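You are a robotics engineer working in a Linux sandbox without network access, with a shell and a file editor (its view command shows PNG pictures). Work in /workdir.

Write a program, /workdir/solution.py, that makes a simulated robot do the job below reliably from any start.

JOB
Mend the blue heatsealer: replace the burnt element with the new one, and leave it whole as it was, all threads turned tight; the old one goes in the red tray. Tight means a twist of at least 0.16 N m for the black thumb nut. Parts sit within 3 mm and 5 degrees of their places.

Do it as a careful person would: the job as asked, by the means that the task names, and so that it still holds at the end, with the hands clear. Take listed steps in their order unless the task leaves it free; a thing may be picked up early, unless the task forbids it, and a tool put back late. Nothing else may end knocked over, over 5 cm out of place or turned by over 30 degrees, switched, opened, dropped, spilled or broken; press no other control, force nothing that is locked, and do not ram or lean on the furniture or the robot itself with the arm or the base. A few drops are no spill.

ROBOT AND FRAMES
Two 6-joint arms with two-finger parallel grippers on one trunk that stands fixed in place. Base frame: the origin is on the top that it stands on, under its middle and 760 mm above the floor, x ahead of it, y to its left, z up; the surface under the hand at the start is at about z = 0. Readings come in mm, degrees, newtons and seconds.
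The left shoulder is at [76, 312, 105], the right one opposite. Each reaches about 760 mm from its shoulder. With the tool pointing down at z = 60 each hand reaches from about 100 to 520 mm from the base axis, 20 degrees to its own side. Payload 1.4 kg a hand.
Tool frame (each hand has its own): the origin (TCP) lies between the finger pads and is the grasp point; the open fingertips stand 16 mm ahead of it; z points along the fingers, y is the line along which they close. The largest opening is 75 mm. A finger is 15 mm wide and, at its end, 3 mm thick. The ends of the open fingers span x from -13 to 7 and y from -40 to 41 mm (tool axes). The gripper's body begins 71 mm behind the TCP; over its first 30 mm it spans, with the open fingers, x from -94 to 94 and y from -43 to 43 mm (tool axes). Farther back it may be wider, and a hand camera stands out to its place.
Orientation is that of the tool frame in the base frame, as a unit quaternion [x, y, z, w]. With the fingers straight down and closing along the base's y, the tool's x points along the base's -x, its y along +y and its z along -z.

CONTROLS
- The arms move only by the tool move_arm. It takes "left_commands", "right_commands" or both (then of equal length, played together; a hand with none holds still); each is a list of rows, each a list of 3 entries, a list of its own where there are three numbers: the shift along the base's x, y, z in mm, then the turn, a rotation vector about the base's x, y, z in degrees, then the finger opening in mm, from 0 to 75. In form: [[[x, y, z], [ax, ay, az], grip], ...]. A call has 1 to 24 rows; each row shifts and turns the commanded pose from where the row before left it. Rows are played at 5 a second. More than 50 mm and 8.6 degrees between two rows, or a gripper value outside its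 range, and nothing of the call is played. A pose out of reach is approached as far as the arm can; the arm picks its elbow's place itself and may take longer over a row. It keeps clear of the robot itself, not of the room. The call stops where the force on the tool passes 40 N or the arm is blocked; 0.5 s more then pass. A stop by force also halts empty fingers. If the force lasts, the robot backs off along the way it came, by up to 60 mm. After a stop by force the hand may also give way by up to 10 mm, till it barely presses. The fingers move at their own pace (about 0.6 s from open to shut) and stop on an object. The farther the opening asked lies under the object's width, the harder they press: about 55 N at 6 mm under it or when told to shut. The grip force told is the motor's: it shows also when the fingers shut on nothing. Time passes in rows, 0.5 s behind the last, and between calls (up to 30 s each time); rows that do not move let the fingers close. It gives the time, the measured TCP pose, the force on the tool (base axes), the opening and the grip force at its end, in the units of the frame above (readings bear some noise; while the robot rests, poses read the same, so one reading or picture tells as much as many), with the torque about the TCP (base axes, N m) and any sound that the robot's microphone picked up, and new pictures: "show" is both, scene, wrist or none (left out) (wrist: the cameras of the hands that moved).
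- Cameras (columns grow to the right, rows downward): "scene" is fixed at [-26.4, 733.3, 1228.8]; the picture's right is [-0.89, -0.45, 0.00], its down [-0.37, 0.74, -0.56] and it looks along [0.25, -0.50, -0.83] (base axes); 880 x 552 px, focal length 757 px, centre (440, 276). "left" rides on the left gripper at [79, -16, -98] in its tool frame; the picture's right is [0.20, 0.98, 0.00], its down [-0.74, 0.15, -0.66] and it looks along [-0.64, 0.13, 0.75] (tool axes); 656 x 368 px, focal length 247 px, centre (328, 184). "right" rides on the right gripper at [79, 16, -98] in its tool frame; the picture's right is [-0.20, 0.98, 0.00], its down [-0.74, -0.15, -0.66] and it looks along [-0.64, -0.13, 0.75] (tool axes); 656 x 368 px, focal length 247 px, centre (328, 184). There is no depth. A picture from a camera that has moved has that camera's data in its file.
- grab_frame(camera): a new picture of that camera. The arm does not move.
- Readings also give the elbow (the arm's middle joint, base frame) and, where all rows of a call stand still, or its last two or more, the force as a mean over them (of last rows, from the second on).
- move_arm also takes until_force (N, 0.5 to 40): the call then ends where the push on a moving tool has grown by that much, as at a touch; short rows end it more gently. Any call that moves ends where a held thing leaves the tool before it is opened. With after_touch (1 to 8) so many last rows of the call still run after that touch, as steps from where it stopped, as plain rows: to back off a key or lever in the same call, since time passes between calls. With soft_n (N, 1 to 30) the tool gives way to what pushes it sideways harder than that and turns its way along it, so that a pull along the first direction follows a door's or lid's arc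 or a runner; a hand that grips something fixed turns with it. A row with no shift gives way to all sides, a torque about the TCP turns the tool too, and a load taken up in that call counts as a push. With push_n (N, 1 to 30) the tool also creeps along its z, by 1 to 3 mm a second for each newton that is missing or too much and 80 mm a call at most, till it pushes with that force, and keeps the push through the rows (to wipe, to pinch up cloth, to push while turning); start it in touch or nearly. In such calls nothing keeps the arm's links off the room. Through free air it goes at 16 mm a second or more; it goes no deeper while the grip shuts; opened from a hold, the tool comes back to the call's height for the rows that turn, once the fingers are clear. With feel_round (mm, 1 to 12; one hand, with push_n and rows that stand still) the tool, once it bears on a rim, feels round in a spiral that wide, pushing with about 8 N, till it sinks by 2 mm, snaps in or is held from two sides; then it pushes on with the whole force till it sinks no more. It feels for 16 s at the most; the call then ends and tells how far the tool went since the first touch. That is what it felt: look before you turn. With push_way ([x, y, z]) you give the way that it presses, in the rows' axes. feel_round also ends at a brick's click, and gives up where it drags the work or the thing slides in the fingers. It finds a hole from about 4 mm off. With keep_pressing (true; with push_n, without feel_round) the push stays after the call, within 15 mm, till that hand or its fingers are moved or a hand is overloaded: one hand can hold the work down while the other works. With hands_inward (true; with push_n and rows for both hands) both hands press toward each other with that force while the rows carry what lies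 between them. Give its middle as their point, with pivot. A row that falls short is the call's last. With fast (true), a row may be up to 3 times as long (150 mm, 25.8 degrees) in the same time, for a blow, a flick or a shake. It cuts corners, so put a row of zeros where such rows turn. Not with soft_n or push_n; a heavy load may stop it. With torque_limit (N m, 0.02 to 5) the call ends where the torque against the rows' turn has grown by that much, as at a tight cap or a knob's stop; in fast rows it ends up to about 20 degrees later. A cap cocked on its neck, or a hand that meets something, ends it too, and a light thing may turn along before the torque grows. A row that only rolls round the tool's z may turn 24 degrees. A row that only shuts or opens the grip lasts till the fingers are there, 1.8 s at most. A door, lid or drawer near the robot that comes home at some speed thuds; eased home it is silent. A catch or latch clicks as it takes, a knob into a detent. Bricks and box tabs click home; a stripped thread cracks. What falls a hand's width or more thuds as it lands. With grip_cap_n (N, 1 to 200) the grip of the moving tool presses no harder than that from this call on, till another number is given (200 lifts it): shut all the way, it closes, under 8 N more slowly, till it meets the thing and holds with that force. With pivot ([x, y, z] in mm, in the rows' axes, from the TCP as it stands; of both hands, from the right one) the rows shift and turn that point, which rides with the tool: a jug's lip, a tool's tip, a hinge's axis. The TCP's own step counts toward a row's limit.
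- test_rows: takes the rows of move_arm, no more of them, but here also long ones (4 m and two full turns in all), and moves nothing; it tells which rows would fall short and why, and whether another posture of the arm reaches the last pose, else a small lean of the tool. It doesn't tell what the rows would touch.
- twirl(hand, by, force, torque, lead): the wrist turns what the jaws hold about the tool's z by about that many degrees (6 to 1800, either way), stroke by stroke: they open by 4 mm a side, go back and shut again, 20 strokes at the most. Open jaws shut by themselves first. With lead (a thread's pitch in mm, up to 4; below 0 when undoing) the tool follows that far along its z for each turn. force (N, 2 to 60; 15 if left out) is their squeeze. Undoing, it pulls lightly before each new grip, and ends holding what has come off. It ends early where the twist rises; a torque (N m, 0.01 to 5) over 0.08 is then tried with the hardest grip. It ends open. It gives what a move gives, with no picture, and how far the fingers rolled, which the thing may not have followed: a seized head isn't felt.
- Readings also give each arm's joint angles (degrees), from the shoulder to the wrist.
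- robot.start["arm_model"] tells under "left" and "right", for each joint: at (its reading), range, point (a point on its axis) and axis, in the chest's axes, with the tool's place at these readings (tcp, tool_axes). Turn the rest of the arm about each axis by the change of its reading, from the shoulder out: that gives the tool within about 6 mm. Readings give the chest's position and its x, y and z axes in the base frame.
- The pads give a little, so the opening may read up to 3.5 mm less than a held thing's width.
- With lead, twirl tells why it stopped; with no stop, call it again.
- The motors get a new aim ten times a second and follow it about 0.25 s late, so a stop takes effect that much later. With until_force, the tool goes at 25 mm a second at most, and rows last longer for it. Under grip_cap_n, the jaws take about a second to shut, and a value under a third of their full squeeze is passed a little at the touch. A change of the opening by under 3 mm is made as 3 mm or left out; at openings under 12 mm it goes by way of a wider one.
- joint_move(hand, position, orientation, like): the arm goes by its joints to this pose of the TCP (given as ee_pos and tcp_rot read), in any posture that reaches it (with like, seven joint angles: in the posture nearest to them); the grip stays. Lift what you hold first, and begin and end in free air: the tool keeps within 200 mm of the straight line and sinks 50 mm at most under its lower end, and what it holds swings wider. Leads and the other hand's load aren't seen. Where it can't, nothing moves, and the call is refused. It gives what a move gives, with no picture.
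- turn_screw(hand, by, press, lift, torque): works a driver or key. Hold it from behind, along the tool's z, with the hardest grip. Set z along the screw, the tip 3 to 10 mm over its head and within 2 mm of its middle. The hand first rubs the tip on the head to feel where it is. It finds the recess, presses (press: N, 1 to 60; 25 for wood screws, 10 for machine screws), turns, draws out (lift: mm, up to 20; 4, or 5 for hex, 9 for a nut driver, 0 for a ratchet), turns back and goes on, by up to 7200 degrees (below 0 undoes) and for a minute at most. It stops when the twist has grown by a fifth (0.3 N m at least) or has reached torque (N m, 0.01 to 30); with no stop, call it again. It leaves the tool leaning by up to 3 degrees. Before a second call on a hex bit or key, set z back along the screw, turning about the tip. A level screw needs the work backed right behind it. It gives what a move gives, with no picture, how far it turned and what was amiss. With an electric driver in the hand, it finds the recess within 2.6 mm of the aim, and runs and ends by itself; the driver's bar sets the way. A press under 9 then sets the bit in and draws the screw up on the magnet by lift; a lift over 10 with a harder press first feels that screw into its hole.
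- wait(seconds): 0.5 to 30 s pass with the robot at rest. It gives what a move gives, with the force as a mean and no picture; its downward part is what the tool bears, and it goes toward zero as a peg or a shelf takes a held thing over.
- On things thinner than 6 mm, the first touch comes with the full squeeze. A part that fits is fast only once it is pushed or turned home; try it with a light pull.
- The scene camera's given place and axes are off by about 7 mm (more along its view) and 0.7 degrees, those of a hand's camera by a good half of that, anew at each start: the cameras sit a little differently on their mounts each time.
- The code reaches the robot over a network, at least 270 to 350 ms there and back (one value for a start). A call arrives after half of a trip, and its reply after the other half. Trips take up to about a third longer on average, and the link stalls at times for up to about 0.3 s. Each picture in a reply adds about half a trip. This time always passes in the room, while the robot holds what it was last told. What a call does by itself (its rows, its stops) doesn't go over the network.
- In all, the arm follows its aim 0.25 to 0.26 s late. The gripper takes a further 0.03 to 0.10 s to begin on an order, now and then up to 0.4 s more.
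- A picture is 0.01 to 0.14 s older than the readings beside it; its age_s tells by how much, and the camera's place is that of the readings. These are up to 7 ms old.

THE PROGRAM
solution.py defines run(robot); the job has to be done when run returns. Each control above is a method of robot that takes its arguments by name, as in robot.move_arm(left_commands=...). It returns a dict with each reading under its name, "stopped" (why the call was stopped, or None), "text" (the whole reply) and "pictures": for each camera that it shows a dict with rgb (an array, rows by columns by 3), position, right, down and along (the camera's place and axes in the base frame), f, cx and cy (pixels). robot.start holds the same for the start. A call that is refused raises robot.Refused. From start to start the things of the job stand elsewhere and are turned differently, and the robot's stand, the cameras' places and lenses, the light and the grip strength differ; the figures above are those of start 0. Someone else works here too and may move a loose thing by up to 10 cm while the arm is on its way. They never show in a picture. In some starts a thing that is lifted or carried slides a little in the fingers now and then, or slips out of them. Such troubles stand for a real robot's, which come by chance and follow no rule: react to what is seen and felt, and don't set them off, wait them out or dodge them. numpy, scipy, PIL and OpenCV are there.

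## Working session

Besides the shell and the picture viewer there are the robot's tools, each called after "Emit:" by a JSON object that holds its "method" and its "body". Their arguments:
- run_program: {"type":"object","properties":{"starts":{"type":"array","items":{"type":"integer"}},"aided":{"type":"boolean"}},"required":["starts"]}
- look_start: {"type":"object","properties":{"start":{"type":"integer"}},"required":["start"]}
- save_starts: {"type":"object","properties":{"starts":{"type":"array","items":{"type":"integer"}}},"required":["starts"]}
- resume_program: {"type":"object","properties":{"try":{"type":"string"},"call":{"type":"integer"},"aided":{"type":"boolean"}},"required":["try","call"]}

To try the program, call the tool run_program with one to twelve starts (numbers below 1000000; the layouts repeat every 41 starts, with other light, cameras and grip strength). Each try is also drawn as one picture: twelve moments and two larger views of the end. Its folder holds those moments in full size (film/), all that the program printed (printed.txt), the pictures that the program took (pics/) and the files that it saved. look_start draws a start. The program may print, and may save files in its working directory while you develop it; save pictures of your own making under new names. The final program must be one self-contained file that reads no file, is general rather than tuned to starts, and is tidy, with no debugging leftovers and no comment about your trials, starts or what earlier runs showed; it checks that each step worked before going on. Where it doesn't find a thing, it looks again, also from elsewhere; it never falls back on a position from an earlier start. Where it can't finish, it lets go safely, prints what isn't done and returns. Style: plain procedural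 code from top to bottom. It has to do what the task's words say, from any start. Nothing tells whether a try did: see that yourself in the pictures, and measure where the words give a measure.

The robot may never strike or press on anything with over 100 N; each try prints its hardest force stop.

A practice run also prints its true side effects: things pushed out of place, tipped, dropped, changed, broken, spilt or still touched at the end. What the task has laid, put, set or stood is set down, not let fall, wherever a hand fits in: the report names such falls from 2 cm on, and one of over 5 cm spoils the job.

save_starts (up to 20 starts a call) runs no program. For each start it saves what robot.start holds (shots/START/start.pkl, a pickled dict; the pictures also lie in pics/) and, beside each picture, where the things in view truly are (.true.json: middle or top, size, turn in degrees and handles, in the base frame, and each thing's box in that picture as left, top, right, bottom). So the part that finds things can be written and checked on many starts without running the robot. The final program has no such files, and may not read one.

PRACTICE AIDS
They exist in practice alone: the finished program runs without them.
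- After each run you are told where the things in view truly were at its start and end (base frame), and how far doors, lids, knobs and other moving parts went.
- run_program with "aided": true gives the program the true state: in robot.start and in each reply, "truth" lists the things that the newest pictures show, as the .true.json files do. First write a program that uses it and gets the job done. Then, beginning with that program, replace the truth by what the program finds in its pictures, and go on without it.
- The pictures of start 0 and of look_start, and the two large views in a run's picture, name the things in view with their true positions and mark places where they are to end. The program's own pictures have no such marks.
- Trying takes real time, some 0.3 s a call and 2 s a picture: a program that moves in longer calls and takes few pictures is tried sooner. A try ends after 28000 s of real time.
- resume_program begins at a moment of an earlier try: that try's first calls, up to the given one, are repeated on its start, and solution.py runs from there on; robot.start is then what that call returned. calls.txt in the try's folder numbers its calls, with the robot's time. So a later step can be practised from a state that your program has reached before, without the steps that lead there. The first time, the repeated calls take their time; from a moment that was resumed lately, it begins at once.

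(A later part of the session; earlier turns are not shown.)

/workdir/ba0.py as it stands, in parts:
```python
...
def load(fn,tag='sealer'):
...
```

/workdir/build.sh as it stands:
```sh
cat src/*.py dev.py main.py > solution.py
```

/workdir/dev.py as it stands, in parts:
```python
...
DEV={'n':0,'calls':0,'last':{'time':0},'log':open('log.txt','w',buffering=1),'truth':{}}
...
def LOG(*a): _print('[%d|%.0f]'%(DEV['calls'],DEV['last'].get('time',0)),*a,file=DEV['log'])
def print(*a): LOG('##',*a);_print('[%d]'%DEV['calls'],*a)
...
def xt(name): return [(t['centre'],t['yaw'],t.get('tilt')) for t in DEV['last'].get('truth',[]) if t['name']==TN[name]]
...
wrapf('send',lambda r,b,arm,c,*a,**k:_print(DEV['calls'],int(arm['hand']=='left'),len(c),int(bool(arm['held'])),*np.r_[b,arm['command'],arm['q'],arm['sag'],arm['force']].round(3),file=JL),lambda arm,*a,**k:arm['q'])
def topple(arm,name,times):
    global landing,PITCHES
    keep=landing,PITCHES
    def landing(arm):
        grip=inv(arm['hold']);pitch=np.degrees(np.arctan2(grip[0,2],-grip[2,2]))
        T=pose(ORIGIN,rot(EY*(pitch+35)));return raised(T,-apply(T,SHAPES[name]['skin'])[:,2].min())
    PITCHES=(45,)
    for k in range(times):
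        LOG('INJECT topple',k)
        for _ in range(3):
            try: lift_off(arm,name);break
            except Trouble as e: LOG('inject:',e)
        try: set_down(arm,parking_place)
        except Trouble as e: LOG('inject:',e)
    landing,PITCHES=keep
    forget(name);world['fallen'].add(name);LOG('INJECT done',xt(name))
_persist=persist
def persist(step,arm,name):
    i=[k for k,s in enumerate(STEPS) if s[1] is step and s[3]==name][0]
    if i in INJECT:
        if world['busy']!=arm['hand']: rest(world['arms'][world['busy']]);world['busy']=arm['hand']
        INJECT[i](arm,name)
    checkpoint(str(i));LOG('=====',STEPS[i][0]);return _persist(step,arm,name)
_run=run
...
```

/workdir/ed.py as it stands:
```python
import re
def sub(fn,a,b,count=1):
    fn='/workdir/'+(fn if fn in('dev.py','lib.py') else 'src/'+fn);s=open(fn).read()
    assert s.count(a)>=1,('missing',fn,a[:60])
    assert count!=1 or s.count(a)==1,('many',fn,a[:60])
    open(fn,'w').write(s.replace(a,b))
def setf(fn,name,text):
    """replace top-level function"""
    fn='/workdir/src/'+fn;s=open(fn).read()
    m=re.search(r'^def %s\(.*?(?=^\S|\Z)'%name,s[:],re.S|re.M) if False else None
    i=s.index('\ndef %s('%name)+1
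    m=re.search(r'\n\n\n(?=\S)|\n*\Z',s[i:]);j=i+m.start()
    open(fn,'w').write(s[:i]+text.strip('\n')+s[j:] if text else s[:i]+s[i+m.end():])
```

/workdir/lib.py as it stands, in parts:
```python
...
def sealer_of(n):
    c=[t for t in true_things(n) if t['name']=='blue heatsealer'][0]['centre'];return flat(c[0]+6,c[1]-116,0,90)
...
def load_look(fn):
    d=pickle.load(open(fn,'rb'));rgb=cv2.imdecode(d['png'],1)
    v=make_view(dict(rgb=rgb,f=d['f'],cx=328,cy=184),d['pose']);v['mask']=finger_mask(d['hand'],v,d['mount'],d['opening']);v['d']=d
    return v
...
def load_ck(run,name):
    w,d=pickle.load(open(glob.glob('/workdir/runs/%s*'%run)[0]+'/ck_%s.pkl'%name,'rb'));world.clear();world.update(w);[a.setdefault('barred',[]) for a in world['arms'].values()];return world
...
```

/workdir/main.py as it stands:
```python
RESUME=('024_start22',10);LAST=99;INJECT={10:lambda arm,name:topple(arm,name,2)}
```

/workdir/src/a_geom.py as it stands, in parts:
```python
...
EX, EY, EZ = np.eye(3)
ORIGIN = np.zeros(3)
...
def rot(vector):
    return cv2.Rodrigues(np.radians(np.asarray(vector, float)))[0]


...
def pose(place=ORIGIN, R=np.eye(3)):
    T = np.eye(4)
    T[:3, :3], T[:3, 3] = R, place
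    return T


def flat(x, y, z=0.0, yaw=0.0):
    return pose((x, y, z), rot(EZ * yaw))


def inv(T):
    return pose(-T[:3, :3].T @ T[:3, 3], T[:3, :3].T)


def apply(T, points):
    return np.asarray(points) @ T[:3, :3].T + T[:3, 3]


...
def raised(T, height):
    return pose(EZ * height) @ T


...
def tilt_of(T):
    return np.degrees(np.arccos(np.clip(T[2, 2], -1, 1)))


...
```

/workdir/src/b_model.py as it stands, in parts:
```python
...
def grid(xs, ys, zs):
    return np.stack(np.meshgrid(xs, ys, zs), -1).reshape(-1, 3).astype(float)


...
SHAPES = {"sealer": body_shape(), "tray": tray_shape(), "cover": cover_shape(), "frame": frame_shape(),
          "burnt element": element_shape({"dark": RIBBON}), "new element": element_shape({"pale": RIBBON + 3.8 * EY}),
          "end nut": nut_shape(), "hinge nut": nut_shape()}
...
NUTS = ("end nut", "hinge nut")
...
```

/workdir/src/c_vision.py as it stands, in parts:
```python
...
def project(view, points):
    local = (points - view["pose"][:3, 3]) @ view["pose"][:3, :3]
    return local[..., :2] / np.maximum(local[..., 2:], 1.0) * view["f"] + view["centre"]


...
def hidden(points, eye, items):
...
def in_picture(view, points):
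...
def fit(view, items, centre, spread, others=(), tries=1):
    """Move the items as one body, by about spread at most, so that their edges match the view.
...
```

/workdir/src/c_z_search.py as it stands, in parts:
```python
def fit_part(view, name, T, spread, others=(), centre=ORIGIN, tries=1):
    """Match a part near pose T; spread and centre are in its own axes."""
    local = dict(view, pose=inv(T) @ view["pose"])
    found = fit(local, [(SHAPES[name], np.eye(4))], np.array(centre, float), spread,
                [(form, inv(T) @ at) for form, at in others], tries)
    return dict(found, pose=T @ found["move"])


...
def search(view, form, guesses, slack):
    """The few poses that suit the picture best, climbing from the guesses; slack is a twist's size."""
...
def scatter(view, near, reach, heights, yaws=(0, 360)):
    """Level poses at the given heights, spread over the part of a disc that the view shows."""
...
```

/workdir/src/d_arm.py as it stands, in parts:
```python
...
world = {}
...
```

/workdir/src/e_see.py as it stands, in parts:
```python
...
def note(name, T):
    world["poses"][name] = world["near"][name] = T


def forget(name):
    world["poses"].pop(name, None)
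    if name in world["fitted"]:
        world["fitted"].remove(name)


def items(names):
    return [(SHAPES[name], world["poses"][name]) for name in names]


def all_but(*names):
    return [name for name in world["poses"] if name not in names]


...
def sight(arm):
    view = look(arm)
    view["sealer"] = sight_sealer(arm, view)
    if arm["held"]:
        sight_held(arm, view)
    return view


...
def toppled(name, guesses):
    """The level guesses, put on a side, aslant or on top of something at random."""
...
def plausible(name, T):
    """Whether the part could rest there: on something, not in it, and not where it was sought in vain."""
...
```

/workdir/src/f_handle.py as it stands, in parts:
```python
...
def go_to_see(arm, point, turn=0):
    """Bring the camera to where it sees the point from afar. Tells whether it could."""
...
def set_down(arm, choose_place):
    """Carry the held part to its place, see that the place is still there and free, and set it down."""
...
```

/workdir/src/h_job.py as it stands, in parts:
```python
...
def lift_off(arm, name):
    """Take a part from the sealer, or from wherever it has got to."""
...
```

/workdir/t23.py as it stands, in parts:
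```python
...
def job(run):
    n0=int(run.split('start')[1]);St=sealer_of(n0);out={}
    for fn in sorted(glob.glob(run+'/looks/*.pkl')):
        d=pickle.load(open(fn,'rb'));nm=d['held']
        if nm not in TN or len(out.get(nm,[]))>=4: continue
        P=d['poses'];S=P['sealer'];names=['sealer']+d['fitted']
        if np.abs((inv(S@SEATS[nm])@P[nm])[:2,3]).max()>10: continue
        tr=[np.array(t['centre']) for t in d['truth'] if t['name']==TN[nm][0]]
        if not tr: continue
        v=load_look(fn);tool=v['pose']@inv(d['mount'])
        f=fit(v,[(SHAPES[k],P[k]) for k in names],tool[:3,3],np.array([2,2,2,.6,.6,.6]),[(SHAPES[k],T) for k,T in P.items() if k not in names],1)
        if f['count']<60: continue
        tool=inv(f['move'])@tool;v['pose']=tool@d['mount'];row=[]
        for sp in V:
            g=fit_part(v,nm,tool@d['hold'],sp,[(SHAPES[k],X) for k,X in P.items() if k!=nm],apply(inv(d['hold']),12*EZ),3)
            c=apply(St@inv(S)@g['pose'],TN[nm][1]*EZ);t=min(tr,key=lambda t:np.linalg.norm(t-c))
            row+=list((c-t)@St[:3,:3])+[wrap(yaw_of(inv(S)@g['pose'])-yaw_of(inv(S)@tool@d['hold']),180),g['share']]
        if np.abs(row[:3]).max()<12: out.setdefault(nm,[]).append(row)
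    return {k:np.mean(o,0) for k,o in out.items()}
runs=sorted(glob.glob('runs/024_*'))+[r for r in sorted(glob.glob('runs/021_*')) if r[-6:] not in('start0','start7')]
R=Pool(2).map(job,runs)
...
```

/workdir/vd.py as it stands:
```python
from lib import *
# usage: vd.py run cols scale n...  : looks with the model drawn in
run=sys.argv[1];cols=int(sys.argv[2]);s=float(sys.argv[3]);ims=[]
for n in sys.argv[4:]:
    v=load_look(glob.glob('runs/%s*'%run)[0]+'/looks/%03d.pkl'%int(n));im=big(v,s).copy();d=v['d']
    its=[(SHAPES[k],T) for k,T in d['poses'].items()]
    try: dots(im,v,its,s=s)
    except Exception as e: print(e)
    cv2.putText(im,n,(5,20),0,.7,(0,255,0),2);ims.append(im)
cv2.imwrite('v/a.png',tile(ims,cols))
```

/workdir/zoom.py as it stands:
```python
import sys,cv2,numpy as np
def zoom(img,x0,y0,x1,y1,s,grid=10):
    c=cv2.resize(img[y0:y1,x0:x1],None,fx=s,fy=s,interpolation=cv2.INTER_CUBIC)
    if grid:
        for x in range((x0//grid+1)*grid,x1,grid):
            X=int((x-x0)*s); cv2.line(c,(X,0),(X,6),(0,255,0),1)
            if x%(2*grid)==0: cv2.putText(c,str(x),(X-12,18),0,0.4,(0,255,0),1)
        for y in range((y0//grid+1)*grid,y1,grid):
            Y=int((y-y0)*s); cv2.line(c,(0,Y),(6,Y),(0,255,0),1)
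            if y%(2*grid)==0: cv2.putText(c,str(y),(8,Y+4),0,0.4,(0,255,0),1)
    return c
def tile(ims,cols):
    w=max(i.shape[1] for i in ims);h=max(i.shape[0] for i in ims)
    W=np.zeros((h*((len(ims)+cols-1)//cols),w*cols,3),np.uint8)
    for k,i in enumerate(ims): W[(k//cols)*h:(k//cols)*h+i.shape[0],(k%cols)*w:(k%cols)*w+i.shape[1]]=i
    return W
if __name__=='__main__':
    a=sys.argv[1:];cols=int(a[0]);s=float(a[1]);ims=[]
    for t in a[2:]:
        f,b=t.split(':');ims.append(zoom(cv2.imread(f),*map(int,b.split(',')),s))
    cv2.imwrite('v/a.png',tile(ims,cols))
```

View /workdir/v/a.png

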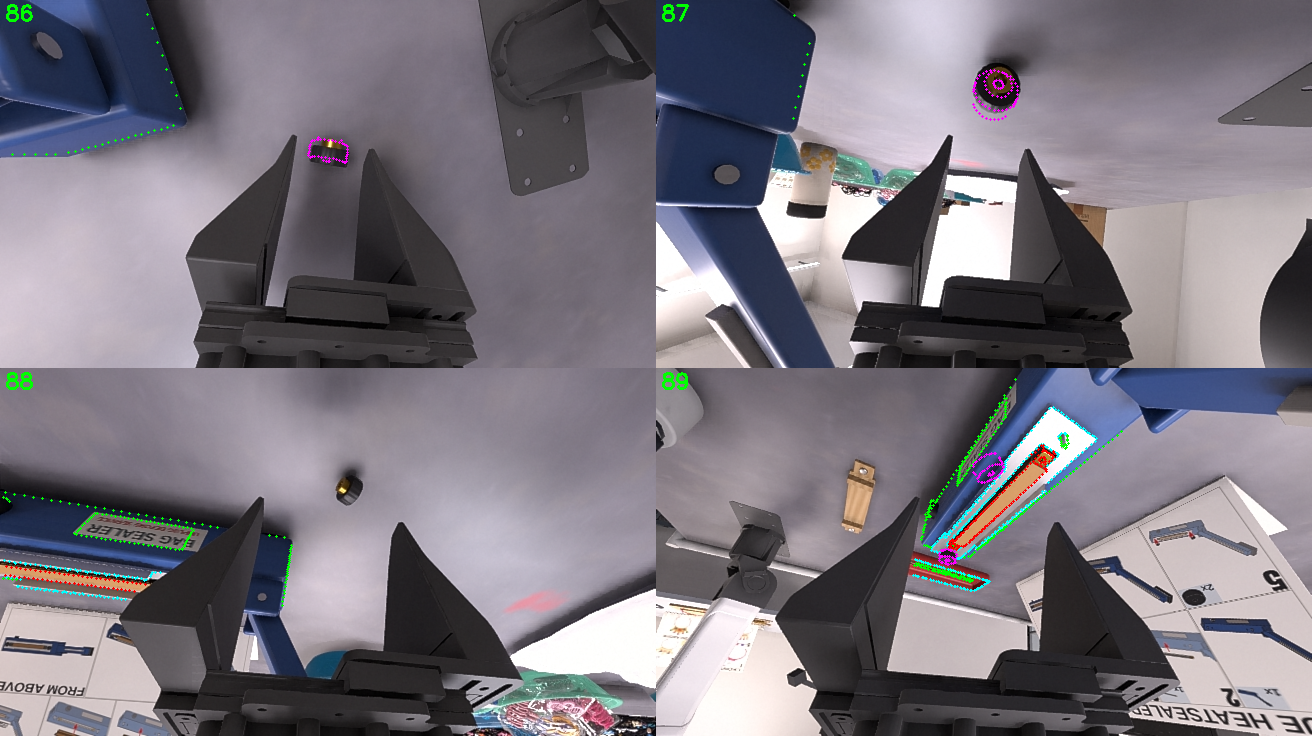

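```bash
cd /workdir && cat > t27.py <<'E'
from lib import *
ims=[]
for run in sorted(glob.glob('runs/024_*'))+[r for r in sorted(glob.glob('runs/021_*')) if r[-6:] not in('start0','start7')]:
    got=0;last=-9
    for fn in sorted(glob.glob(run+'/looks/*.pkl')):
        d=pickle.load(open(fn,'rb'));n=int(fn[-7:-4])
        for nm in NUTS:
            T=d['poses'].get(nm)
            if T is None or T[2,3]>4 or d['held']==nm or got>=4 or n-last<8: continue
            v=load_look(fn);c=apply(T,10*EZ);dist=np.linalg.norm(c-v['pose'][:3,3])
            if not in_picture(v,apply(T,SHAPES[nm]['skin'])).all() or dist>330 or hidden(c[None],v['pose'][:3,3],[(SHAPES['sealer'],d['poses']['sealer'])])[0]: continue
            u=project(v,c);r=int(30*v['f']/dist)
            im=cv2.getRectSubPix(v['rgb'],(2*r,2*r),tuple(map(float,u)))[...,::-1];im=cv2.resize(im,(104,104),interpolation=cv2.INTER_CUBIC)
            cv2.putText(im,run.split('start')[1],(2,12),0,.4,(0,255,0),1);ims.append(im);got+=1;last=n
cv2.imwrite('v/a.png',tile(ims,12))
E
python t27.py
```

```text
(no output)
```

View /workdir/v/a.png

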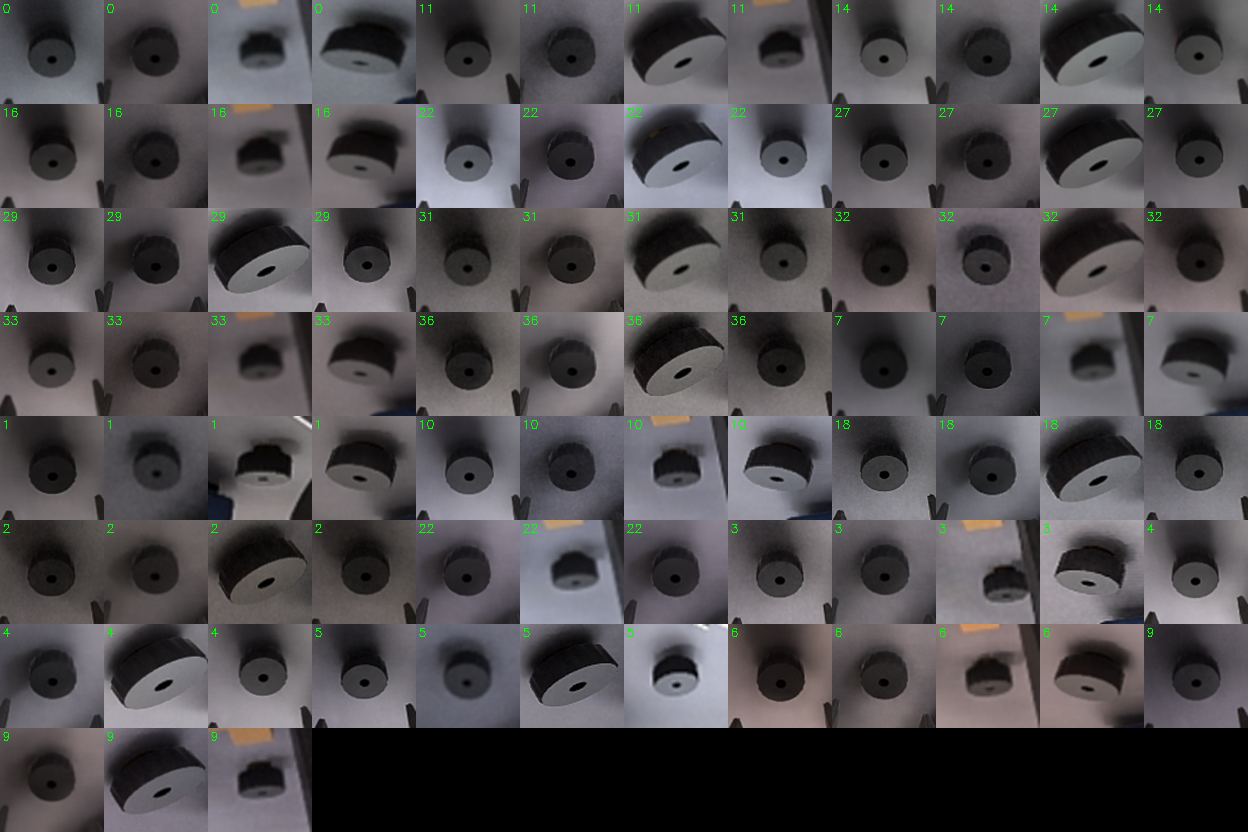

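```bash
cd /workdir && cat > e8.py <<'E'
from ed import *
s=open('dev.py').read();i=s.index('def topple(');j=s.index('_persist=persist')
s=s[:i]+'''def topple(arm,name,tilts,views=False):
    global landing,PITCHES,confirm
    keep=landing,PITCHES,confirm
    def landing(arm):
        T=pose(ORIGIN,rot(EY*tilt));return raised(T,-apply(T,SHAPES[name]['skin'])[:,2].min()-3.5*(tilt==48))
    def confirm(view,name):
        T=world['poses'][name];c=apply(T,8*EZ);t=min((np.array(x[0]) for x in xt(name)),key=lambda t:np.linalg.norm(t-c),default=c)
        if tilt_of(T)<20: return keep[2](view,name)
        note(name,flat(*(t-c)*(1,1,0))@raised(flat(*T[:2,3],0,np.degrees(np.arctan2(-T[0,1],T[1,1])))@pose(ORIGIN,rot(EY*was[0])),{48:5.6,90:12.25,180:16}[was[0]]));return True
    PITCHES=(45,);was=[0]
    for tilt in tilts:
        LOG('INJECT topple',tilt)
        for _ in range(3):
            try: lift_off(arm,name);break
            except Trouble as e: LOG('inject:',e)
        was[0]=tilt
        try: set_down(arm,parking_place)
        except Trouble as e: LOG('inject:',e)
        if views:
            for turn in (0,50,-50,-90,90):
                if go_to_see(arm,world['poses'][name][:3,3]+(20,turn/2,0),turn): sight(arm);LOG('VIEW',DEV['n'],xt(name))
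    landing,PITCHES,confirm=keep
    forget(name);world['fallen'].add(name);LOG('INJECT done',xt(name))
'''+s[j:]
s=s.replace('''    if i in INJECT:
''','''    if i in INJECT:
        j=INJECT[i];step0,arm0,name0=step,arm,name;arm=world['arms'][j[0]]
''').replace("        INJECT[i](arm,name)\n","        j[1](arm);arm=arm0\n")
open('dev.py','w').write(s)
E
python e8.py; echo "RESUME=None;LAST=3;INJECT={3:('left',lambda arm:(topple(arm,'hinge nut',(48,90,180),True),1/0))}" > main.py; sh build.sh
```

```text
(no output)
```

Emit:
{"method": "run_program", "body": {"starts": [7,4,6,2], "aided": true}}

```text
start 7: the program ran to its end; ended at 511 s after 239 calls; force stops 0; side effects: clamp nut is still touched; picture: runs/030_start7/film.png
truly, at the start (base frame, mm): element middle [260.0, -130.0, 18.0], turned -90.0 degrees; brown element cover middle [400.0, 38.0, 65.0], turned -90.0 degrees; clamp frame middle [400.0, 38.0, 68.0], turned -90.0 degrees; black thumb nut middle [400.0, 152.0, 73.0], turned -90.0 degrees; black thumb nut middle [400.0, -76.0, 73.0], turned -90.0 degrees; burnt element middle [400.0, 38.0, 64.0], turned -90.0 degrees; scrap tray top [440.0, -270.0, 4.0], turned 0.0 degrees; red tray middle [440.0, -270.0, 11.0], turned 0.0 degrees; blue heatsealer middle [394.0, 154.0, 167.0], turned -90.0 degrees; leaflet middle [642.0, 30.0, 133.0], turned -94.0 degrees; filled white mailer middle [427.0, 841.0, 23.0], turned 90.0 degrees
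truly, at the end (base frame, mm): element middle [260.0, -130.0, 18.0], turned -90.0 degrees; brown element cover middle [400.0, 38.0, 65.0], turned -90.0 degrees; clamp frame middle [400.0, 38.0, 68.0], turned -90.0 degrees; black thumb nut middle [266.0, 241.0, 155.0], turned -170.0 degrees; black thumb nut middle [389.0, -153.0, 8.0], turned -101.0 degrees; burnt element middle [400.0, 38.0, 64.0], turned -90.0 degrees; scrap tray top [440.0, -270.0, 4.0], turned 0.0 degrees; blue heatsealer middle [394.0, 153.0, 167.0], turned -90.0 degrees; red tray middle [440.0, -270.0, 11.0], turned 0.0 degrees; leaflet middle [642.0, 30.0, 133.0], turned -94.0 degrees
solution.py:1821: UserWarning: Gimbal lock detected. Setting third angle to zero since it is not possible to uniquely determine all angles.
  r=f(*a,**k);m=after(r,b,*a,**k)
[239] Traceback (most recent call last):
  File "solution.py", line 1884, in run
    if not persist(step,world['arms'][hand],name): print('NOT DONE',index);break
           ~~~~~~~^^^^^^^^^^^^^^^^^^^^^^^^^^^^^^^
  File "solution.py", line 1873, in persist
    j[1](arm);arm=arm0
    ~~~~^^^^^
  File "solution.py", line 1888, in <lambda>
    RESUME=None;LAST=3;INJECT={3:('left',lambda arm:(topple(arm,'hinge nut',(48,90,180),True),1/0))}
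                                                                                              ~^~
ZeroDivisionError: division by zero

start 4: the program ran to its end; ended at 195 s after 81 calls; force stops 0; side effects: none; picture: runs/030_start4/film.png
truly, at the start (base frame, mm): element middle [260.0, -80.0, 18.0], turned -90.0 degrees; brown element cover middle [400.0, 88.0, 65.0], turned -90.0 degrees; clamp frame middle [400.0, 88.0, 68.0], turned -90.0 degrees; black thumb nut middle [400.0, 202.0, 73.0], turned -90.0 degrees; black thumb nut middle [400.0, -26.0, 73.0], turned -90.0 degrees; burnt element middle [400.0, 88.0, 64.0], turned -90.0 degrees; scrap tray top [440.0, -220.0, 4.0], turned 0.0 degrees; blue heatsealer middle [394.0, 204.0, 167.0], turned -90.0 degrees; red tray middle [440.0, -220.0, 11.0], turned 0.0 degrees; leaflet middle [732.0, 31.0, 133.0], turned -102.0 degrees
truly, at the end (base frame, mm): element middle [260.0, -80.0, 18.0], turned -90.0 degrees; brown element cover middle [400.0, 88.0, 65.0], turned -90.0 degrees; clamp frame middle [400.0, 88.0, 68.0], turned -90.0 degrees; black thumb nut middle [400.0, 202.0, 73.0], turned -90.0 degrees; black thumb nut middle [375.0, -67.0, 8.0], turned 143.0 degrees; burnt element middle [400.0, 88.0, 64.0], turned -90.0 degrees; scrap tray top [440.0, -220.0, 4.0], turned 0.0 degrees; blue heatsealer middle [394.0, 203.0, 167.0], turned -90.0 degrees; red tray middle [440.0, -220.0, 11.0], turned 0.0 degrees; leaflet middle [732.0, 31.0, 133.0], turned -102.0 degrees
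[67] trouble: the end nut slipped out of the fingers
[77] trouble: the right hand cannot get at the end nut
[79] trouble: the right hand cannot get at the end nut
[81] trouble: the right hand cannot get at the end nut
[81] trouble: the right hand cannot get at the end nut
[81] trouble: the right hand cannot get at the end nut
[81] trouble: the right hand cannot get at the end nut
[81] trouble: the right hand cannot get at the end nut
[81] NOT DONE 1

start 6: the program ran to its end; ended at 397 s after 176 calls; force stops 0; side effects: none; picture: runs/030_start6/film.png
truly, at the start (base frame, mm): element middle [210.0, -130.0, 18.0], turned -90.0 degrees; brown element cover middle [350.0, 38.0, 65.0], turned -90.0 degrees; clamp frame middle [350.0, 38.0, 68.0], turned -90.0 degrees; black thumb nut middle [350.0, 152.0, 73.0], turned -90.0 degrees; black thumb nut middle [350.0, -76.0, 73.0], turned -90.0 degrees; burnt element middle [350.0, 38.0, 64.0], turned -90.0 degrees; scrap tray top [390.0, -270.0, 4.0], turned 0.0 degrees; red tray middle [390.0, -270.0, 11.0], turned 0.0 degrees; blue heatsealer middle [344.0, 154.0, 167.0], turned -90.0 degrees; leaflet middle [554.0, 16.0, 133.0], turned -91.0 degrees; bead basin middle [726.0, 406.0, 36.0], turned -84.0 degrees
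truly, at the end (base frame, mm): element middle [210.0, -130.0, 18.0], turned -90.0 degrees; brown element cover middle [350.0, 38.0, 65.0], turned -90.0 degrees; clamp frame middle [350.0, 38.0, 68.0], turned -90.0 degrees; black thumb nut middle [263.0, 221.0, 13.0], turned -89.0 degrees; black thumb nut middle [339.0, -153.0, 8.0], turned -17.0 degrees; burnt element middle [350.0, 38.0, 64.0], turned -90.0 degrees; scrap tray top [390.0, -270.0, 4.0], turned 0.0 degrees; blue heatsealer middle [344.0, 153.0, 167.0], turned -90.0 degrees; red tray middle [390.0, -270.0, 11.0], turned 0.0 degrees; leaflet middle [554.0, 16.0, 133.0], turned -91.0 degrees
[176] Traceback (most recent call last):
  File "solution.py", line 1884, in run
    if not persist(step,world['arms'][hand],name): print('NOT DONE',index);break
           ~~~~~~~^^^^^^^^^^^^^^^^^^^^^^^^^^^^^^^
  File "solution.py", line 1873, in persist
    j[1](arm);arm=arm0
    ~~~~^^^^^
  File "solution.py", line 1888, in <lambda>
    RESUME=None;LAST=3;INJECT={3:('left',lambda arm:(topple(arm,'hinge nut',(48,90,180),True),1/0))}
                                                     ~~~~~~^^^^^^^^^^^^^^^^^^^^^^^^^^^^^^^^^^
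  File "solution.py", line 1860, in topple
    try: set_down(arm,parking_place)
         ~~~~~~~~^^^^^^^^^^^^^^^^^^^
  File "solution.py", line 1373, in set_down
    goal = choose_place(arm)
  File "solution.py", line 1355, in parking_place
    T = sealer @ flat(*PARKING[name] + shift[:2])
                       ~~~~~~~^^^^^^
KeyError: None

start 2: the program ran to its end; ended at 475 s after 240 calls; force stops 0; side effects: clamp nut is still touched; picture: runs/030_start2/film.png
truly, at the start (base frame, mm): element middle [260.0, -130.0, 18.0], turned -90.0 degrees; brown element cover middle [400.0, 38.0, 65.0], turned -90.0 degrees; clamp frame middle [400.0, 38.0, 68.0], turned -90.0 degrees; black thumb nut middle [400.0, 152.0, 73.0], turned -90.0 degrees; black thumb nut middle [400.0, -76.0, 73.0], turned -90.0 degrees; burnt element middle [400.0, 38.0, 64.0], turned -90.0 degrees; scrap tray top [440.0, -270.0, 4.0], turned 0.0 degrees; red tray middle [440.0, -270.0, 11.0], turned 0.0 degrees; leaflet middle [594.0, 11.0, 133.0], turned -82.0 degrees; blue heatsealer middle [394.0, 154.0, 167.0], turned -90.0 degrees; filled white mailer middle [427.0, 841.0, 23.0], turned 90.0 degrees
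truly, at the end (base frame, mm): element middle [260.0, -130.0, 18.0], turned -90.0 degrees; brown element cover middle [400.0, 38.0, 65.0], turned -90.0 degrees; clamp frame middle [400.0, 38.0, 68.0], turned -90.0 degrees; black thumb nut middle [309.0, 224.0, 9.0], turned -147.0 degrees; black thumb nut middle [389.0, -152.0, 8.0], turned -102.0 degrees; burnt element middle [400.0, 38.0, 64.0], turned -90.0 degrees; scrap tray top [440.0, -270.0, 4.0], turned 0.0 degrees; blue heatsealer middle [394.0, 153.0, 167.0], turned -90.0 degrees; red tray middle [440.0, -270.0, 11.0], turned 0.0 degrees; leaflet middle [594.0, 11.0, 133.0], turned -82.0 degrees
[240] Traceback (most recent call last):
  File "solution.py", line 1884, in run
    if not persist(step,world['arms'][hand],name): print('NOT DONE',index);break
           ~~~~~~~^^^^^^^^^^^^^^^^^^^^^^^^^^^^^^^
  File "solution.py", line 1873, in persist
    j[1](arm);arm=arm0
    ~~~~^^^^^
  File "solution.py", line 1888, in <lambda>
    RESUME=None;LAST=3;INJECT={3:('left',lambda arm:(topple(arm,'hinge nut',(48,90,180),True),1/0))}
                                                     ~~~~~~^^^^^^^^^^^^^^^^^^^^^^^^^^^^^^^^^^
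  File "solution.py", line 1860, in topple
    try: set_down(arm,parking_place)
         ~~~~~~~~^^^^^^^^^^^^^^^^^^^
  File "solution.py", line 1373, in set_down
    goal = choose_place(arm)
  File "solution.py", line 1355, in parking_place
    T = sealer @ flat(*PARKING[name] + shift[:2])
                       ~~~~~~~^^^^^^
KeyError: None
```

```bash
cd /workdir && grep -v "swing\|creep" runs/030_start4/log.txt | cut -c1-200 | tail -42; for s in 7 6 2; do echo "== $s"; sed -n '/INJECT topple 48/,$p' runs/030_start$s/log.txt | grep -v "swing\|creep\|plan\|look .* sealer" | cut -c1-160 | grep -v '^ '| head -48; done
```

```text
[9|21]   look 4 sealer sp 9.2 [-1.  -0.5 -0.2 -0.2 -0.2  0.3] 0.95 n350
[9|21]     SEARCH new element (-167.8 140.2 13.6|0.3 -0.1 0.0) [([260.0, -80.0, 18.0], -90.0, 0)]
[11|26]   look 5 sealer sp 3.6 [-2.5  1.2 -1.1  0.1 -0.1 -0.1] 0.90 n380
[11|26]     SEARCH new element (-168.0 140.7 14.5|0.2 0.1 -0.1) [([260.0, -80.0, 18.0], -90.0, 0)]
[13|31]   look 6 sealer sp 2.7 [ 0.1  0.1 -0.3 -0.   0.   0.2] 0.93 n348
[13|31]     SEARCH tray (-308.8 -40.8 0.0|0.0 0.0 89.6) [([440.0, -220.0, 11.0], 0.0, 0)]
[15|36]   look 7 sealer sp 3.3 [0. 0. 0. 0. 0. 0.] 0.00 n0
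[15|36]     SEARCH tray (-311.0 -38.8 0.0|0.0 0.0 -90.3) [([440.0, -220.0, 11.0], 0.0, 0)]
[15|36] == checkpoint 1 call 15 look 7
[15|36] ===== take the end nut off
[15|36]   span -42 128
[17|40]   look 8 sealer sp 2.4 [-0.8 -0.1 -0.3  0.1  0.1  0.1] 0.91 n609
[17|40]     check end nut True 0.92 n54 (-114.1 0.2 64.9|0.4 0.4 -0.0) [([400.0, 202.0, 73.0], -90.0, 0), ([400.0, -26.0, 73.0], -90.0, 0)]
[19|44]   look 9 sealer sp 3.2 [-0.6  1.  -0.2  0.1  0.5 -0. ] 0.90 n321
[21|50]   look 10 sealer sp 2.9 [-0.3 -0.8  0.1 -0.1  0.3 -0.1] 0.91 n263
[23|53]   look 11 sealer sp 2.3 [-0.2 -0.2  0.7  0.   0.1  0. ] 0.81 n239
[66|155]   look 12 sealer sp 2.4 [ 0.1 -0.9 -0.6 -0.3  0.1 -0.1] 0.90 n311
[66|155]     held end nut 0.93 n38 (-113.8 -1.1 87.1|-0.4 0.1 38.4) slid [-0.4 -0.2 -0.7 -0.1  0.   0. ] [([400.0, 202.0, 73.0], -90.0, 0), ([401.0, -25.0, 95.0], -37.0, 0)]
[67|159]    <stopped in row 14 (right hand): the held thing left the tool; the commanded pose is now the measured one>
[67|159] ## trouble: the end nut slipped out of the fingers
[71|166]   look 13 sealer sp 2.4 [-1.  -1.   0.4 -0.2  0.1 -0. ] 0.91 n596
[71|166]     SEARCH end nut (-154.5 24.3 -0.0|-0.2 0.1 -97.7) [([400.0, 202.0, 73.0], -90.0, 0), ([375.0, -67.0, 8.0], 143.0, 0)]
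[73|172]   look 14 sealer sp 2.3 [-0.8 -0.   0.2 -0.   0.1 -0.1] 0.95 n539
[73|172]     SEARCH end nut (-154.5 24.4 -0.2|-0.4 0.0 125.0) [([400.0, 202.0, 73.0], -90.0, 0), ([375.0, -67.0, 8.0], 143.0, 0)]
[73|172]   grip end nut x 3 pitch 5 at (-154.5 24.4 -0.2|0.1 0.4 -134.1)
[73|172]   plan 4
[75|182]   look 15 sealer sp 2.4 [-2.2  1.1 -0.3  0.2 -0.   0.1] 0.90 n208
[75|182]     check end nut True 0.86 n38 (-154.1 24.3 -0.0|0.1 0.2 -134.1) [([400.0, 202.0, 73.0], -90.0, 0), ([375.0, -67.0, 8.0], 143.0, 0)]
[75|182]   grip end nut x 3 pitch 5 at (-154.1 24.3 -0.0|0.0 0.2 -154.1)
[77|186]   look 16 sealer sp 2.3 [ 0.6 -1.5  0.1 -0.   0.1 -0.3] 0.94 n184
[77|186]     check end nut False 0.84 n28 (-154.4 24.3 -0.0|0.1 0.3 -154.1) [([400.0, 202.0, 73.0], -90.0, 0), ([375.0, -67.0, 8.0], 143.0, 0)]
[77|186]     check end nut False 0.81 n28 (-154.1 24.3 0.3|0.6 0.8 -154.1) [([400.0, 202.0, 73.0], -90.0, 0), ([375.0, -67.0, 8.0], 143.0, 0)]
[77|186]     SEARCH end nut (-172.1 132.3 7.4|54.8 -11.8 -171.9) [([400.0, 202.0, 73.0], -90.0, 0), ([375.0, -67.0, 8.0], 143.0, 0)]
[77|186] ## trouble: the right hand cannot get at the end nut
[79|192] ## trouble: the right hand cannot get at the end nut
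[81|195] ## trouble: the right hand cannot get at the end nut
[81|195] ## trouble: the right hand cannot get at the end nut
[81|195] ## trouble: the right hand cannot get at the end nut
[81|195] ## trouble: the right hand cannot get at the end nut
[81|195] ## trouble: the right hand cannot get at the end nut
[81|195] ## NOT DONE 1
[81|195] == checkpoint end call 81 look 16
== 7
[178|373] INJECT topple 48
[178|373]   grip hinge nut x -7 pitch 45 at (185.2 96.4 0.9|0.1 0.5 -107.8)
[180|377]     check hinge nut True 0.93 n59 (186.7 98.6 0.3|-0.0 0.4 -107.8) [([303.0, 224.0, 8.0], -175.0, 0), ([389.0, -153.0, 8.0], -101.0, 0)]
[182|380]     check hinge nut True 0.90 n48 (187.8 99.3 0.1|0.3 0.2 -107.8) [([303.0, 224.0, 8.0], -175.0, 0), ([389.0, -153.0, 8.0], -101.0, 0)]
[188|388]     held hinge nut 0.96 n27 (188.7 101.3 10.1|0.2 -0.6 -107.8) slid [-2.1 -0.2 -0.1 -0.  -0.   0. ] [([304.0, 225.0, 18.0], -176.0, 1), ([389.0, -153.
[188|388]   took hinge nut opening 24.4 {8 calls}
[190|396]   carried to (185.0 95.0 5.6|-0.0 48.0 -167.8) at (183.9 93.5 23.9|-0.1 47.6 -167.8) {2 calls}
[191|397]     held hinge nut 0.77 n20 (182.6 93.3 24.0|-0.3 47.4 -167.8) slid [ 0.2 -0.2 -0.1 -0.2 -0.   0. ] [([309.0, 214.0, 26.0], 133.0, 47), ([389.0, -153.
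[198|409] VIEW 30 [([306.0, 225.0, 8.0], 123.0, 0), ([389.0, -153.0, 8.0], -101.0, 0)]
[200|413] VIEW 31 [([306.0, 225.0, 8.0], 123.0, 0), ([389.0, -153.0, 8.0], -101.0, 0)]
[202|419] VIEW 32 [([306.0, 225.0, 8.0], 123.0, 0), ([389.0, -153.0, 8.0], -101.0, 0)]
[202|419] INJECT topple 90
[202|419]   grip hinge nut x -12 pitch 94 at (193.5 98.2 5.6|0.0 48.0 -167.9)
[211|432]     held hinge nut 0.53 n30 (192.6 96.7 13.6|8.3 47.7 -167.8) slid [0. 0. 0. 0. 0. 0.] [([306.0, 226.0, 15.0], 116.0, 13), ([389.0, -153.0, 8.0], -101
[211|432]   took hinge nut opening 24.1 {7 calls}
[212|437]   carried to (185.0 95.0 12.2|167.8 90.0 0.0) at (184.1 94.2 22.6|-14.6 89.6 177.4) {1 calls}
[213|438]     held hinge nut 0.43 n24 (183.7 94.6 22.4|-27.0 89.6 164.9) slid [0. 0. 0. 0. 0. 0.] [([309.0, 218.0, 20.0], 127.0, 43), ([389.0, -153.0, 8.0], -10
[220|450] VIEW 38 [([308.0, 219.0, 10.0], 125.0, 42), ([389.0, -153.0, 8.0], -101.0, 0)]
[222|454] VIEW 39 [([308.0, 219.0, 10.0], 125.0, 42), ([389.0, -153.0, 8.0], -101.0, 0)]
[224|459] VIEW 40 [([308.0, 219.0, 10.0], 125.0, 42), ([389.0, -153.0, 8.0], -101.0, 0)]
[224|459] INJECT topple 180
[224|459]   grip hinge nut x -9 pitch 135 at (189.4 96.7 12.2|167.9 90.0 0.0)
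[237|477]     held hinge nut 0.52 n27 (189.5 94.0 21.4|89.9 89.6 -78.2) slid [0. 0. 0. 0. 0. 0.] [([309.0, 218.0, 19.0], 126.0, 42), ([389.0, -153.0, 8.0], -101
[237|477]   took hinge nut opening 24.1 {11 calls}
[237|477] inject: there is no free place for the hinge nut
[239|511]     held hinge nut 0.38 n19 (204.9 144.0 161.7|-154.7 62.7 102.1) slid [0. 0. 0. 0. 0. 0.] [([266.0, 241.0, 155.0], -170.0, 66), ([389.0, -153.0, 8.0]
[239|511] VIEW 44 [([266.0, 241.0, 155.0], -170.0, 66), ([389.0, -153.0, 8.0], -101.0, 0)]
[239|511] INJECT done [([266.0, 241.0, 155.0], -170.0, 66), ([389.0, -153.0, 8.0], -101.0, 0)]
[239|511] ## Traceback (most recent call last):
ZeroDivisionError: division by zero

== 6
[143|337] INJECT topple 48
[143|337]   grip hinge nut x -7 pitch 45 at (185.7 95.9 0.2|0.1 -0.1 -152.6)
[145|343]     check hinge nut True 0.82 n53 (186.7 96.8 0.3|0.2 -0.0 -152.6) [([254.0, 225.0, 8.0], -97.0, 0), ([339.0, -153.0, 8.0], -17.0, 0)]
[147|346]     check hinge nut True 0.88 n51 (187.5 97.6 0.1|0.1 0.1 -152.6) [([254.0, 225.0, 8.0], -97.0, 0), ([339.0, -153.0, 8.0], -17.0, 0)]
[153|354]     held hinge nut 0.86 n25 (187.9 97.9 9.3|0.1 -0.2 -152.6) slid [-1.3 -0.5 -0.4 -0.3 -0.   0. ] [([255.0, 225.0, 17.0], -97.0, 1), ([339.0, -153.0, 
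[153|354]   took hinge nut opening 24.6 {8 calls}
[154|358]   carried to (185.0 95.0 5.6|0.0 48.0 -172.7) at (185.2 96.6 24.0|-0.2 48.0 -172.8) {1 calls}
[155|359]     held hinge nut 0.72 n21 (184.9 96.4 23.5|-0.4 48.0 -172.9) slid [ 0.1 -0.1 -0.1 -0.3 -0.   0. ] [([256.0, 216.0, 26.0], -128.0, 48), ([339.0, -153
[162|371] VIEW 31 [([254.0, 225.0, 8.0], -113.0, 0), ([339.0, -153.0, 8.0], -17.0, 0)]
[164|375] VIEW 32 [([254.0, 225.0, 8.0], -113.0, 0), ([339.0, -153.0, 8.0], -17.0, 0)]
[164|375] INJECT topple 90
[164|375]   grip hinge nut x -12 pitch 94 at (194.0 89.9 5.6|0.0 48.0 -172.6)
[174|394] inject: the fingers missed the hinge nut
[174|394]   grip hinge nut x -12 pitch 94 at (194.0 89.9 5.6|0.0 48.0 -172.6)
[176|396] inject: the left hand cannot get at the hinge nut
[176|396] inject: the left hand cannot get at the hinge nut
[176|396] ## Traceback (most recent call last):
KeyError: None

== 2
[168|363] INJECT topple 48
[168|363]   grip hinge nut x -7 pitch 45 at (185.8 95.6 -0.1|-0.2 0.2 -106.5)
[170|367]     check hinge nut True 0.86 n55 (186.8 96.1 -0.4|-0.1 0.2 -106.5) [([304.0, 225.0, 8.0], -91.0, 0), ([389.0, -152.0, 8.0], -102.0, 0)]
[172|370]     check hinge nut True 0.94 n45 (187.0 97.1 0.2|0.1 0.1 -106.5) [([304.0, 225.0, 8.0], -91.0, 0), ([389.0, -152.0, 8.0], -102.0, 0)]
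[176|376]     held hinge nut 0.93 n26 (187.2 97.0 9.3|-0.4 -0.0 -106.3) slid [-0.8 -0.5 -0.6 -0.4 -0.   0. ] [([306.0, 226.0, 17.0], -91.0, 0), ([389.0, -152.0,
[176|376]   took hinge nut opening 24.0 {6 calls}
[178|384]   carried to (185.0 95.0 5.6|0.0 48.0 -166.6) at (184.5 96.1 29.5|-0.7 47.9 -166.9) {2 calls}
[179|385]     held hinge nut 0.79 n22 (183.6 95.5 29.8|-0.6 47.7 -166.8) slid [ 0.1 -0.1 -0.1 -0.3 -0.   0. ] [([307.0, 215.0, 33.0], -157.0, 48), ([389.0, -152
[186|397] VIEW 30 [([304.0, 224.0, 8.0], -151.0, 0), ([389.0, -152.0, 8.0], -102.0, 0)]
[188|401] VIEW 31 [([304.0, 224.0, 8.0], -151.0, 0), ([389.0, -152.0, 8.0], -102.0, 0)]
[190|406] VIEW 32 [([304.0, 224.0, 8.0], -151.0, 0), ([389.0, -152.0, 8.0], -102.0, 0)]
[192|412] VIEW 33 [([304.0, 224.0, 8.0], -151.0, 0), ([389.0, -152.0, 8.0], -102.0, 0)]
[192|412] INJECT topple 90
[192|412]   grip hinge nut x -12 pitch 94 at (188.3 110.2 5.6|0.0 48.0 -166.8)
[208|437] inject: the fingers missed the hinge nut
[208|437]   grip hinge nut x -12 pitch 94 at (188.3 110.2 5.6|0.0 48.0 -166.8)
[224|456] inject: the fingers missed the hinge nut
[224|456]   grip hinge nut x -12 pitch 94 at (188.3 108.2 5.6|0.0 48.0 -166.8)
[240|475] inject: the fingers missed the hinge nut
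[240|475] ## Traceback (most recent call last):
KeyError: None
```

```bash
cd /workdir && python vd.py 030_start4 2 1 13 14 15 16
```

```text
(no output)
```

View /workdir/v/a.png

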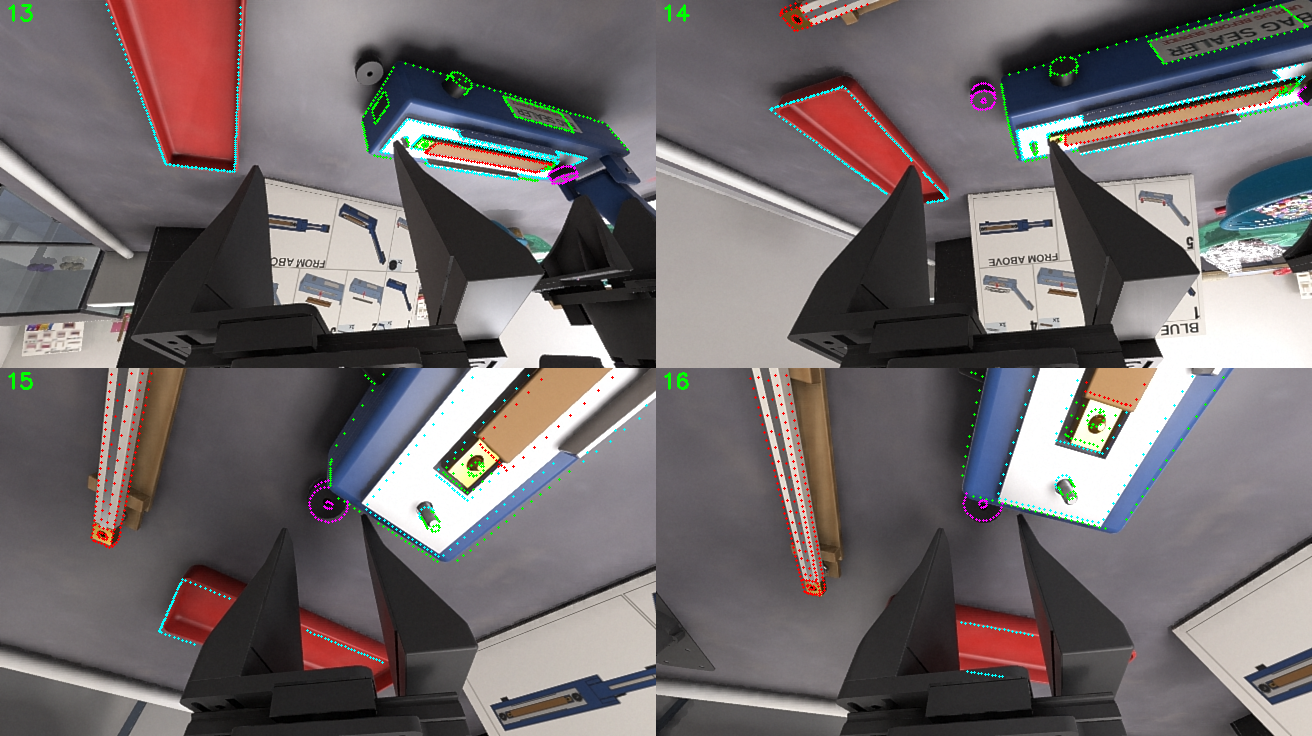

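```bash
cd /workdir && cat > t28.py <<'E'
from lib import *
import lib
from multiprocessing import Pool
def job(fn):
    run=fn.split('/')[1];St=sealer_of(int(run.split('start')[1]))
    load_ck(run,'end');v=load_look(fn);d=v['d']
    if 'sealer' not in d['poses']: return []
    world.update(poses=dict(d['poses']),near=dict(d['near']),fixtures=list(d['fixtures']),fitted=list(d['fitted']),refuted=[])
    P=world['poses'];S=P['sealer'];names=['sealer']+d['fitted'];tool=v['pose']@inv(d['mount'])
    f=fit(v,items(names),tool[:3,3],np.array([3,3,3,1,1,1.]),items(all_but(*names)),2)
    if f['count']>60 and f['share']>.68: v['pose']=inv(f['move'])@v['pose']
    for n in NUTS:
        if n not in d['fitted'] and d['held']!=n: P.pop(n,None)
    name=[n for n in NUTS if n not in P]
    if not name: return []
    name=name[0];tr=[(apply(S@inv(St),np.array(t['centre'])),t.get('tilt',0)) for t in d['truth'] if t['name']=='black thumb nut']
    eye=v['pose'][:3,3];ax=v['pose'][:3,2];c=eye+ax*min(eye[2]/max(-ax[2],.3),300)*0.8
    g=scatter(v,c,200,[0]);out=[]
    for k,(gs,slack,spread) in enumerate([(g,[1.5,1,.1,.05,.03,.6],[5,4,.7,.5,.3,3]),(toppled(name,g),[1.5,1,.7,1.5,2,.6],[5,4,5,6,6,3])]):
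        for T in search(v,SHAPES[name],gs,np.array(slack)):
            fd=fit_part(v,name,T,spread,items(all_but(name)),tries=2)
            if fd['share']>.6 and fd['count']>15 and plausible(name,fd['pose']):
                m=apply(fd['pose'],8*EZ);e=min([(np.linalg.norm(t-m),tl) for t,tl in tr],default=(999,0))
                out.append(dict(fn=fn,way=k,pose=fd['pose'],share=fd['share'],count=fd['count'],score=fd['score'],err=e[0],tilt=e[1],vpose=v['pose'],others=dict(P)))
    vis=[(t,tl) for t,tl in tr if t[2]<20 and np.linalg.norm((t-c)[:2])<190 and in_picture(v,t+grid((-10,10),(-10,10),[5])).all() and not hidden(t[None]+5*EZ,eye,items(P))[0]]
    return [dict(fn=fn,vis=vis,eye=eye)]+out
if __name__=='__main__':
    F=[];rng=np.random.default_rng(0)
    for run in sorted(glob.glob('runs/024_*')+glob.glob('runs/021_*')):
        if run in('runs/021_start0','runs/021_start7'): continue
        L=sorted(glob.glob(run+'/looks/*.pkl'))[12:];F+=L[1:5]+list(rng.choice(L[5:],6,replace=False))
    F+=['runs/029_start22/looks/%03d.pkl'%n for n in range(81,90)]+['runs/030_start4/looks/%03d.pkl'%n for n in range(13,17)]
    for s,ns in ((7,(29,30,31,32,37,38,39,40,41,42)),(6,(30,31,32)),(2,(30,31,32,33))): F+=['runs/030_start%d/looks/%03d.pkl'%(s,n) for n in ns]
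    with Pool(2) as p: R=p.map(job,F,1)
    pickle.dump(R,open('nuthits.pkl','wb'));print(len(R),sum(map(len,R)))
E
time python t28.py
```

```text
multiprocessing.pool.RemoteTraceback: 
"""
Traceback (most recent call last):
  File "/workdir/t28.py", line 6, in job
    load_ck(run,'end');v=load_look(fn);d=v['d']
    ~~~~~~~^^^^^^^^^^^
  File "/workdir/lib.py", line 34, in load_ck
    w,d=pickle.load(open(glob.glob('/workdir/runs/%s*'%run)[0]+'/ck_%s.pkl'%name,'rb'));world.clear();world.update(w);[a.setdefault('barred',[]) for a in world['arms'].values()];return world
                    ~~~~^^^^^^^^^^^^^^^^^^^^^^^^^^^^^^^^^^^^^^^^^^^^^^^^^^^^^^^^^^^^^^
FileNotFoundError: [Errno 2] No such file or directory: '/workdir/runs/029_start22/ck_end.pkl'
"""

The above exception was the direct cause of the following exception:

Traceback (most recent call last):
  File "/workdir/t28.py", line 34, in <module>
    with Pool(2) as p: R=p.map(job,F,1)
                         ~~~~~^^^^^^^^^
FileNotFoundError: [Errno 2] No such file or directory: '/workdir/runs/029_start22/ck_end.pkl'

real	6m56.482s
user	12m8.203s
sys	1m20.424s
```

```bash
cd /workdir && sed -i "s/load_ck(run,'end');v=load_look/load_ck('024_start22','end');v=load_look/" t28.py && time python t28.py
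```

```text
250 1466
real	7m37.978s
user	13m30.690s
sys	1m20.091s
```

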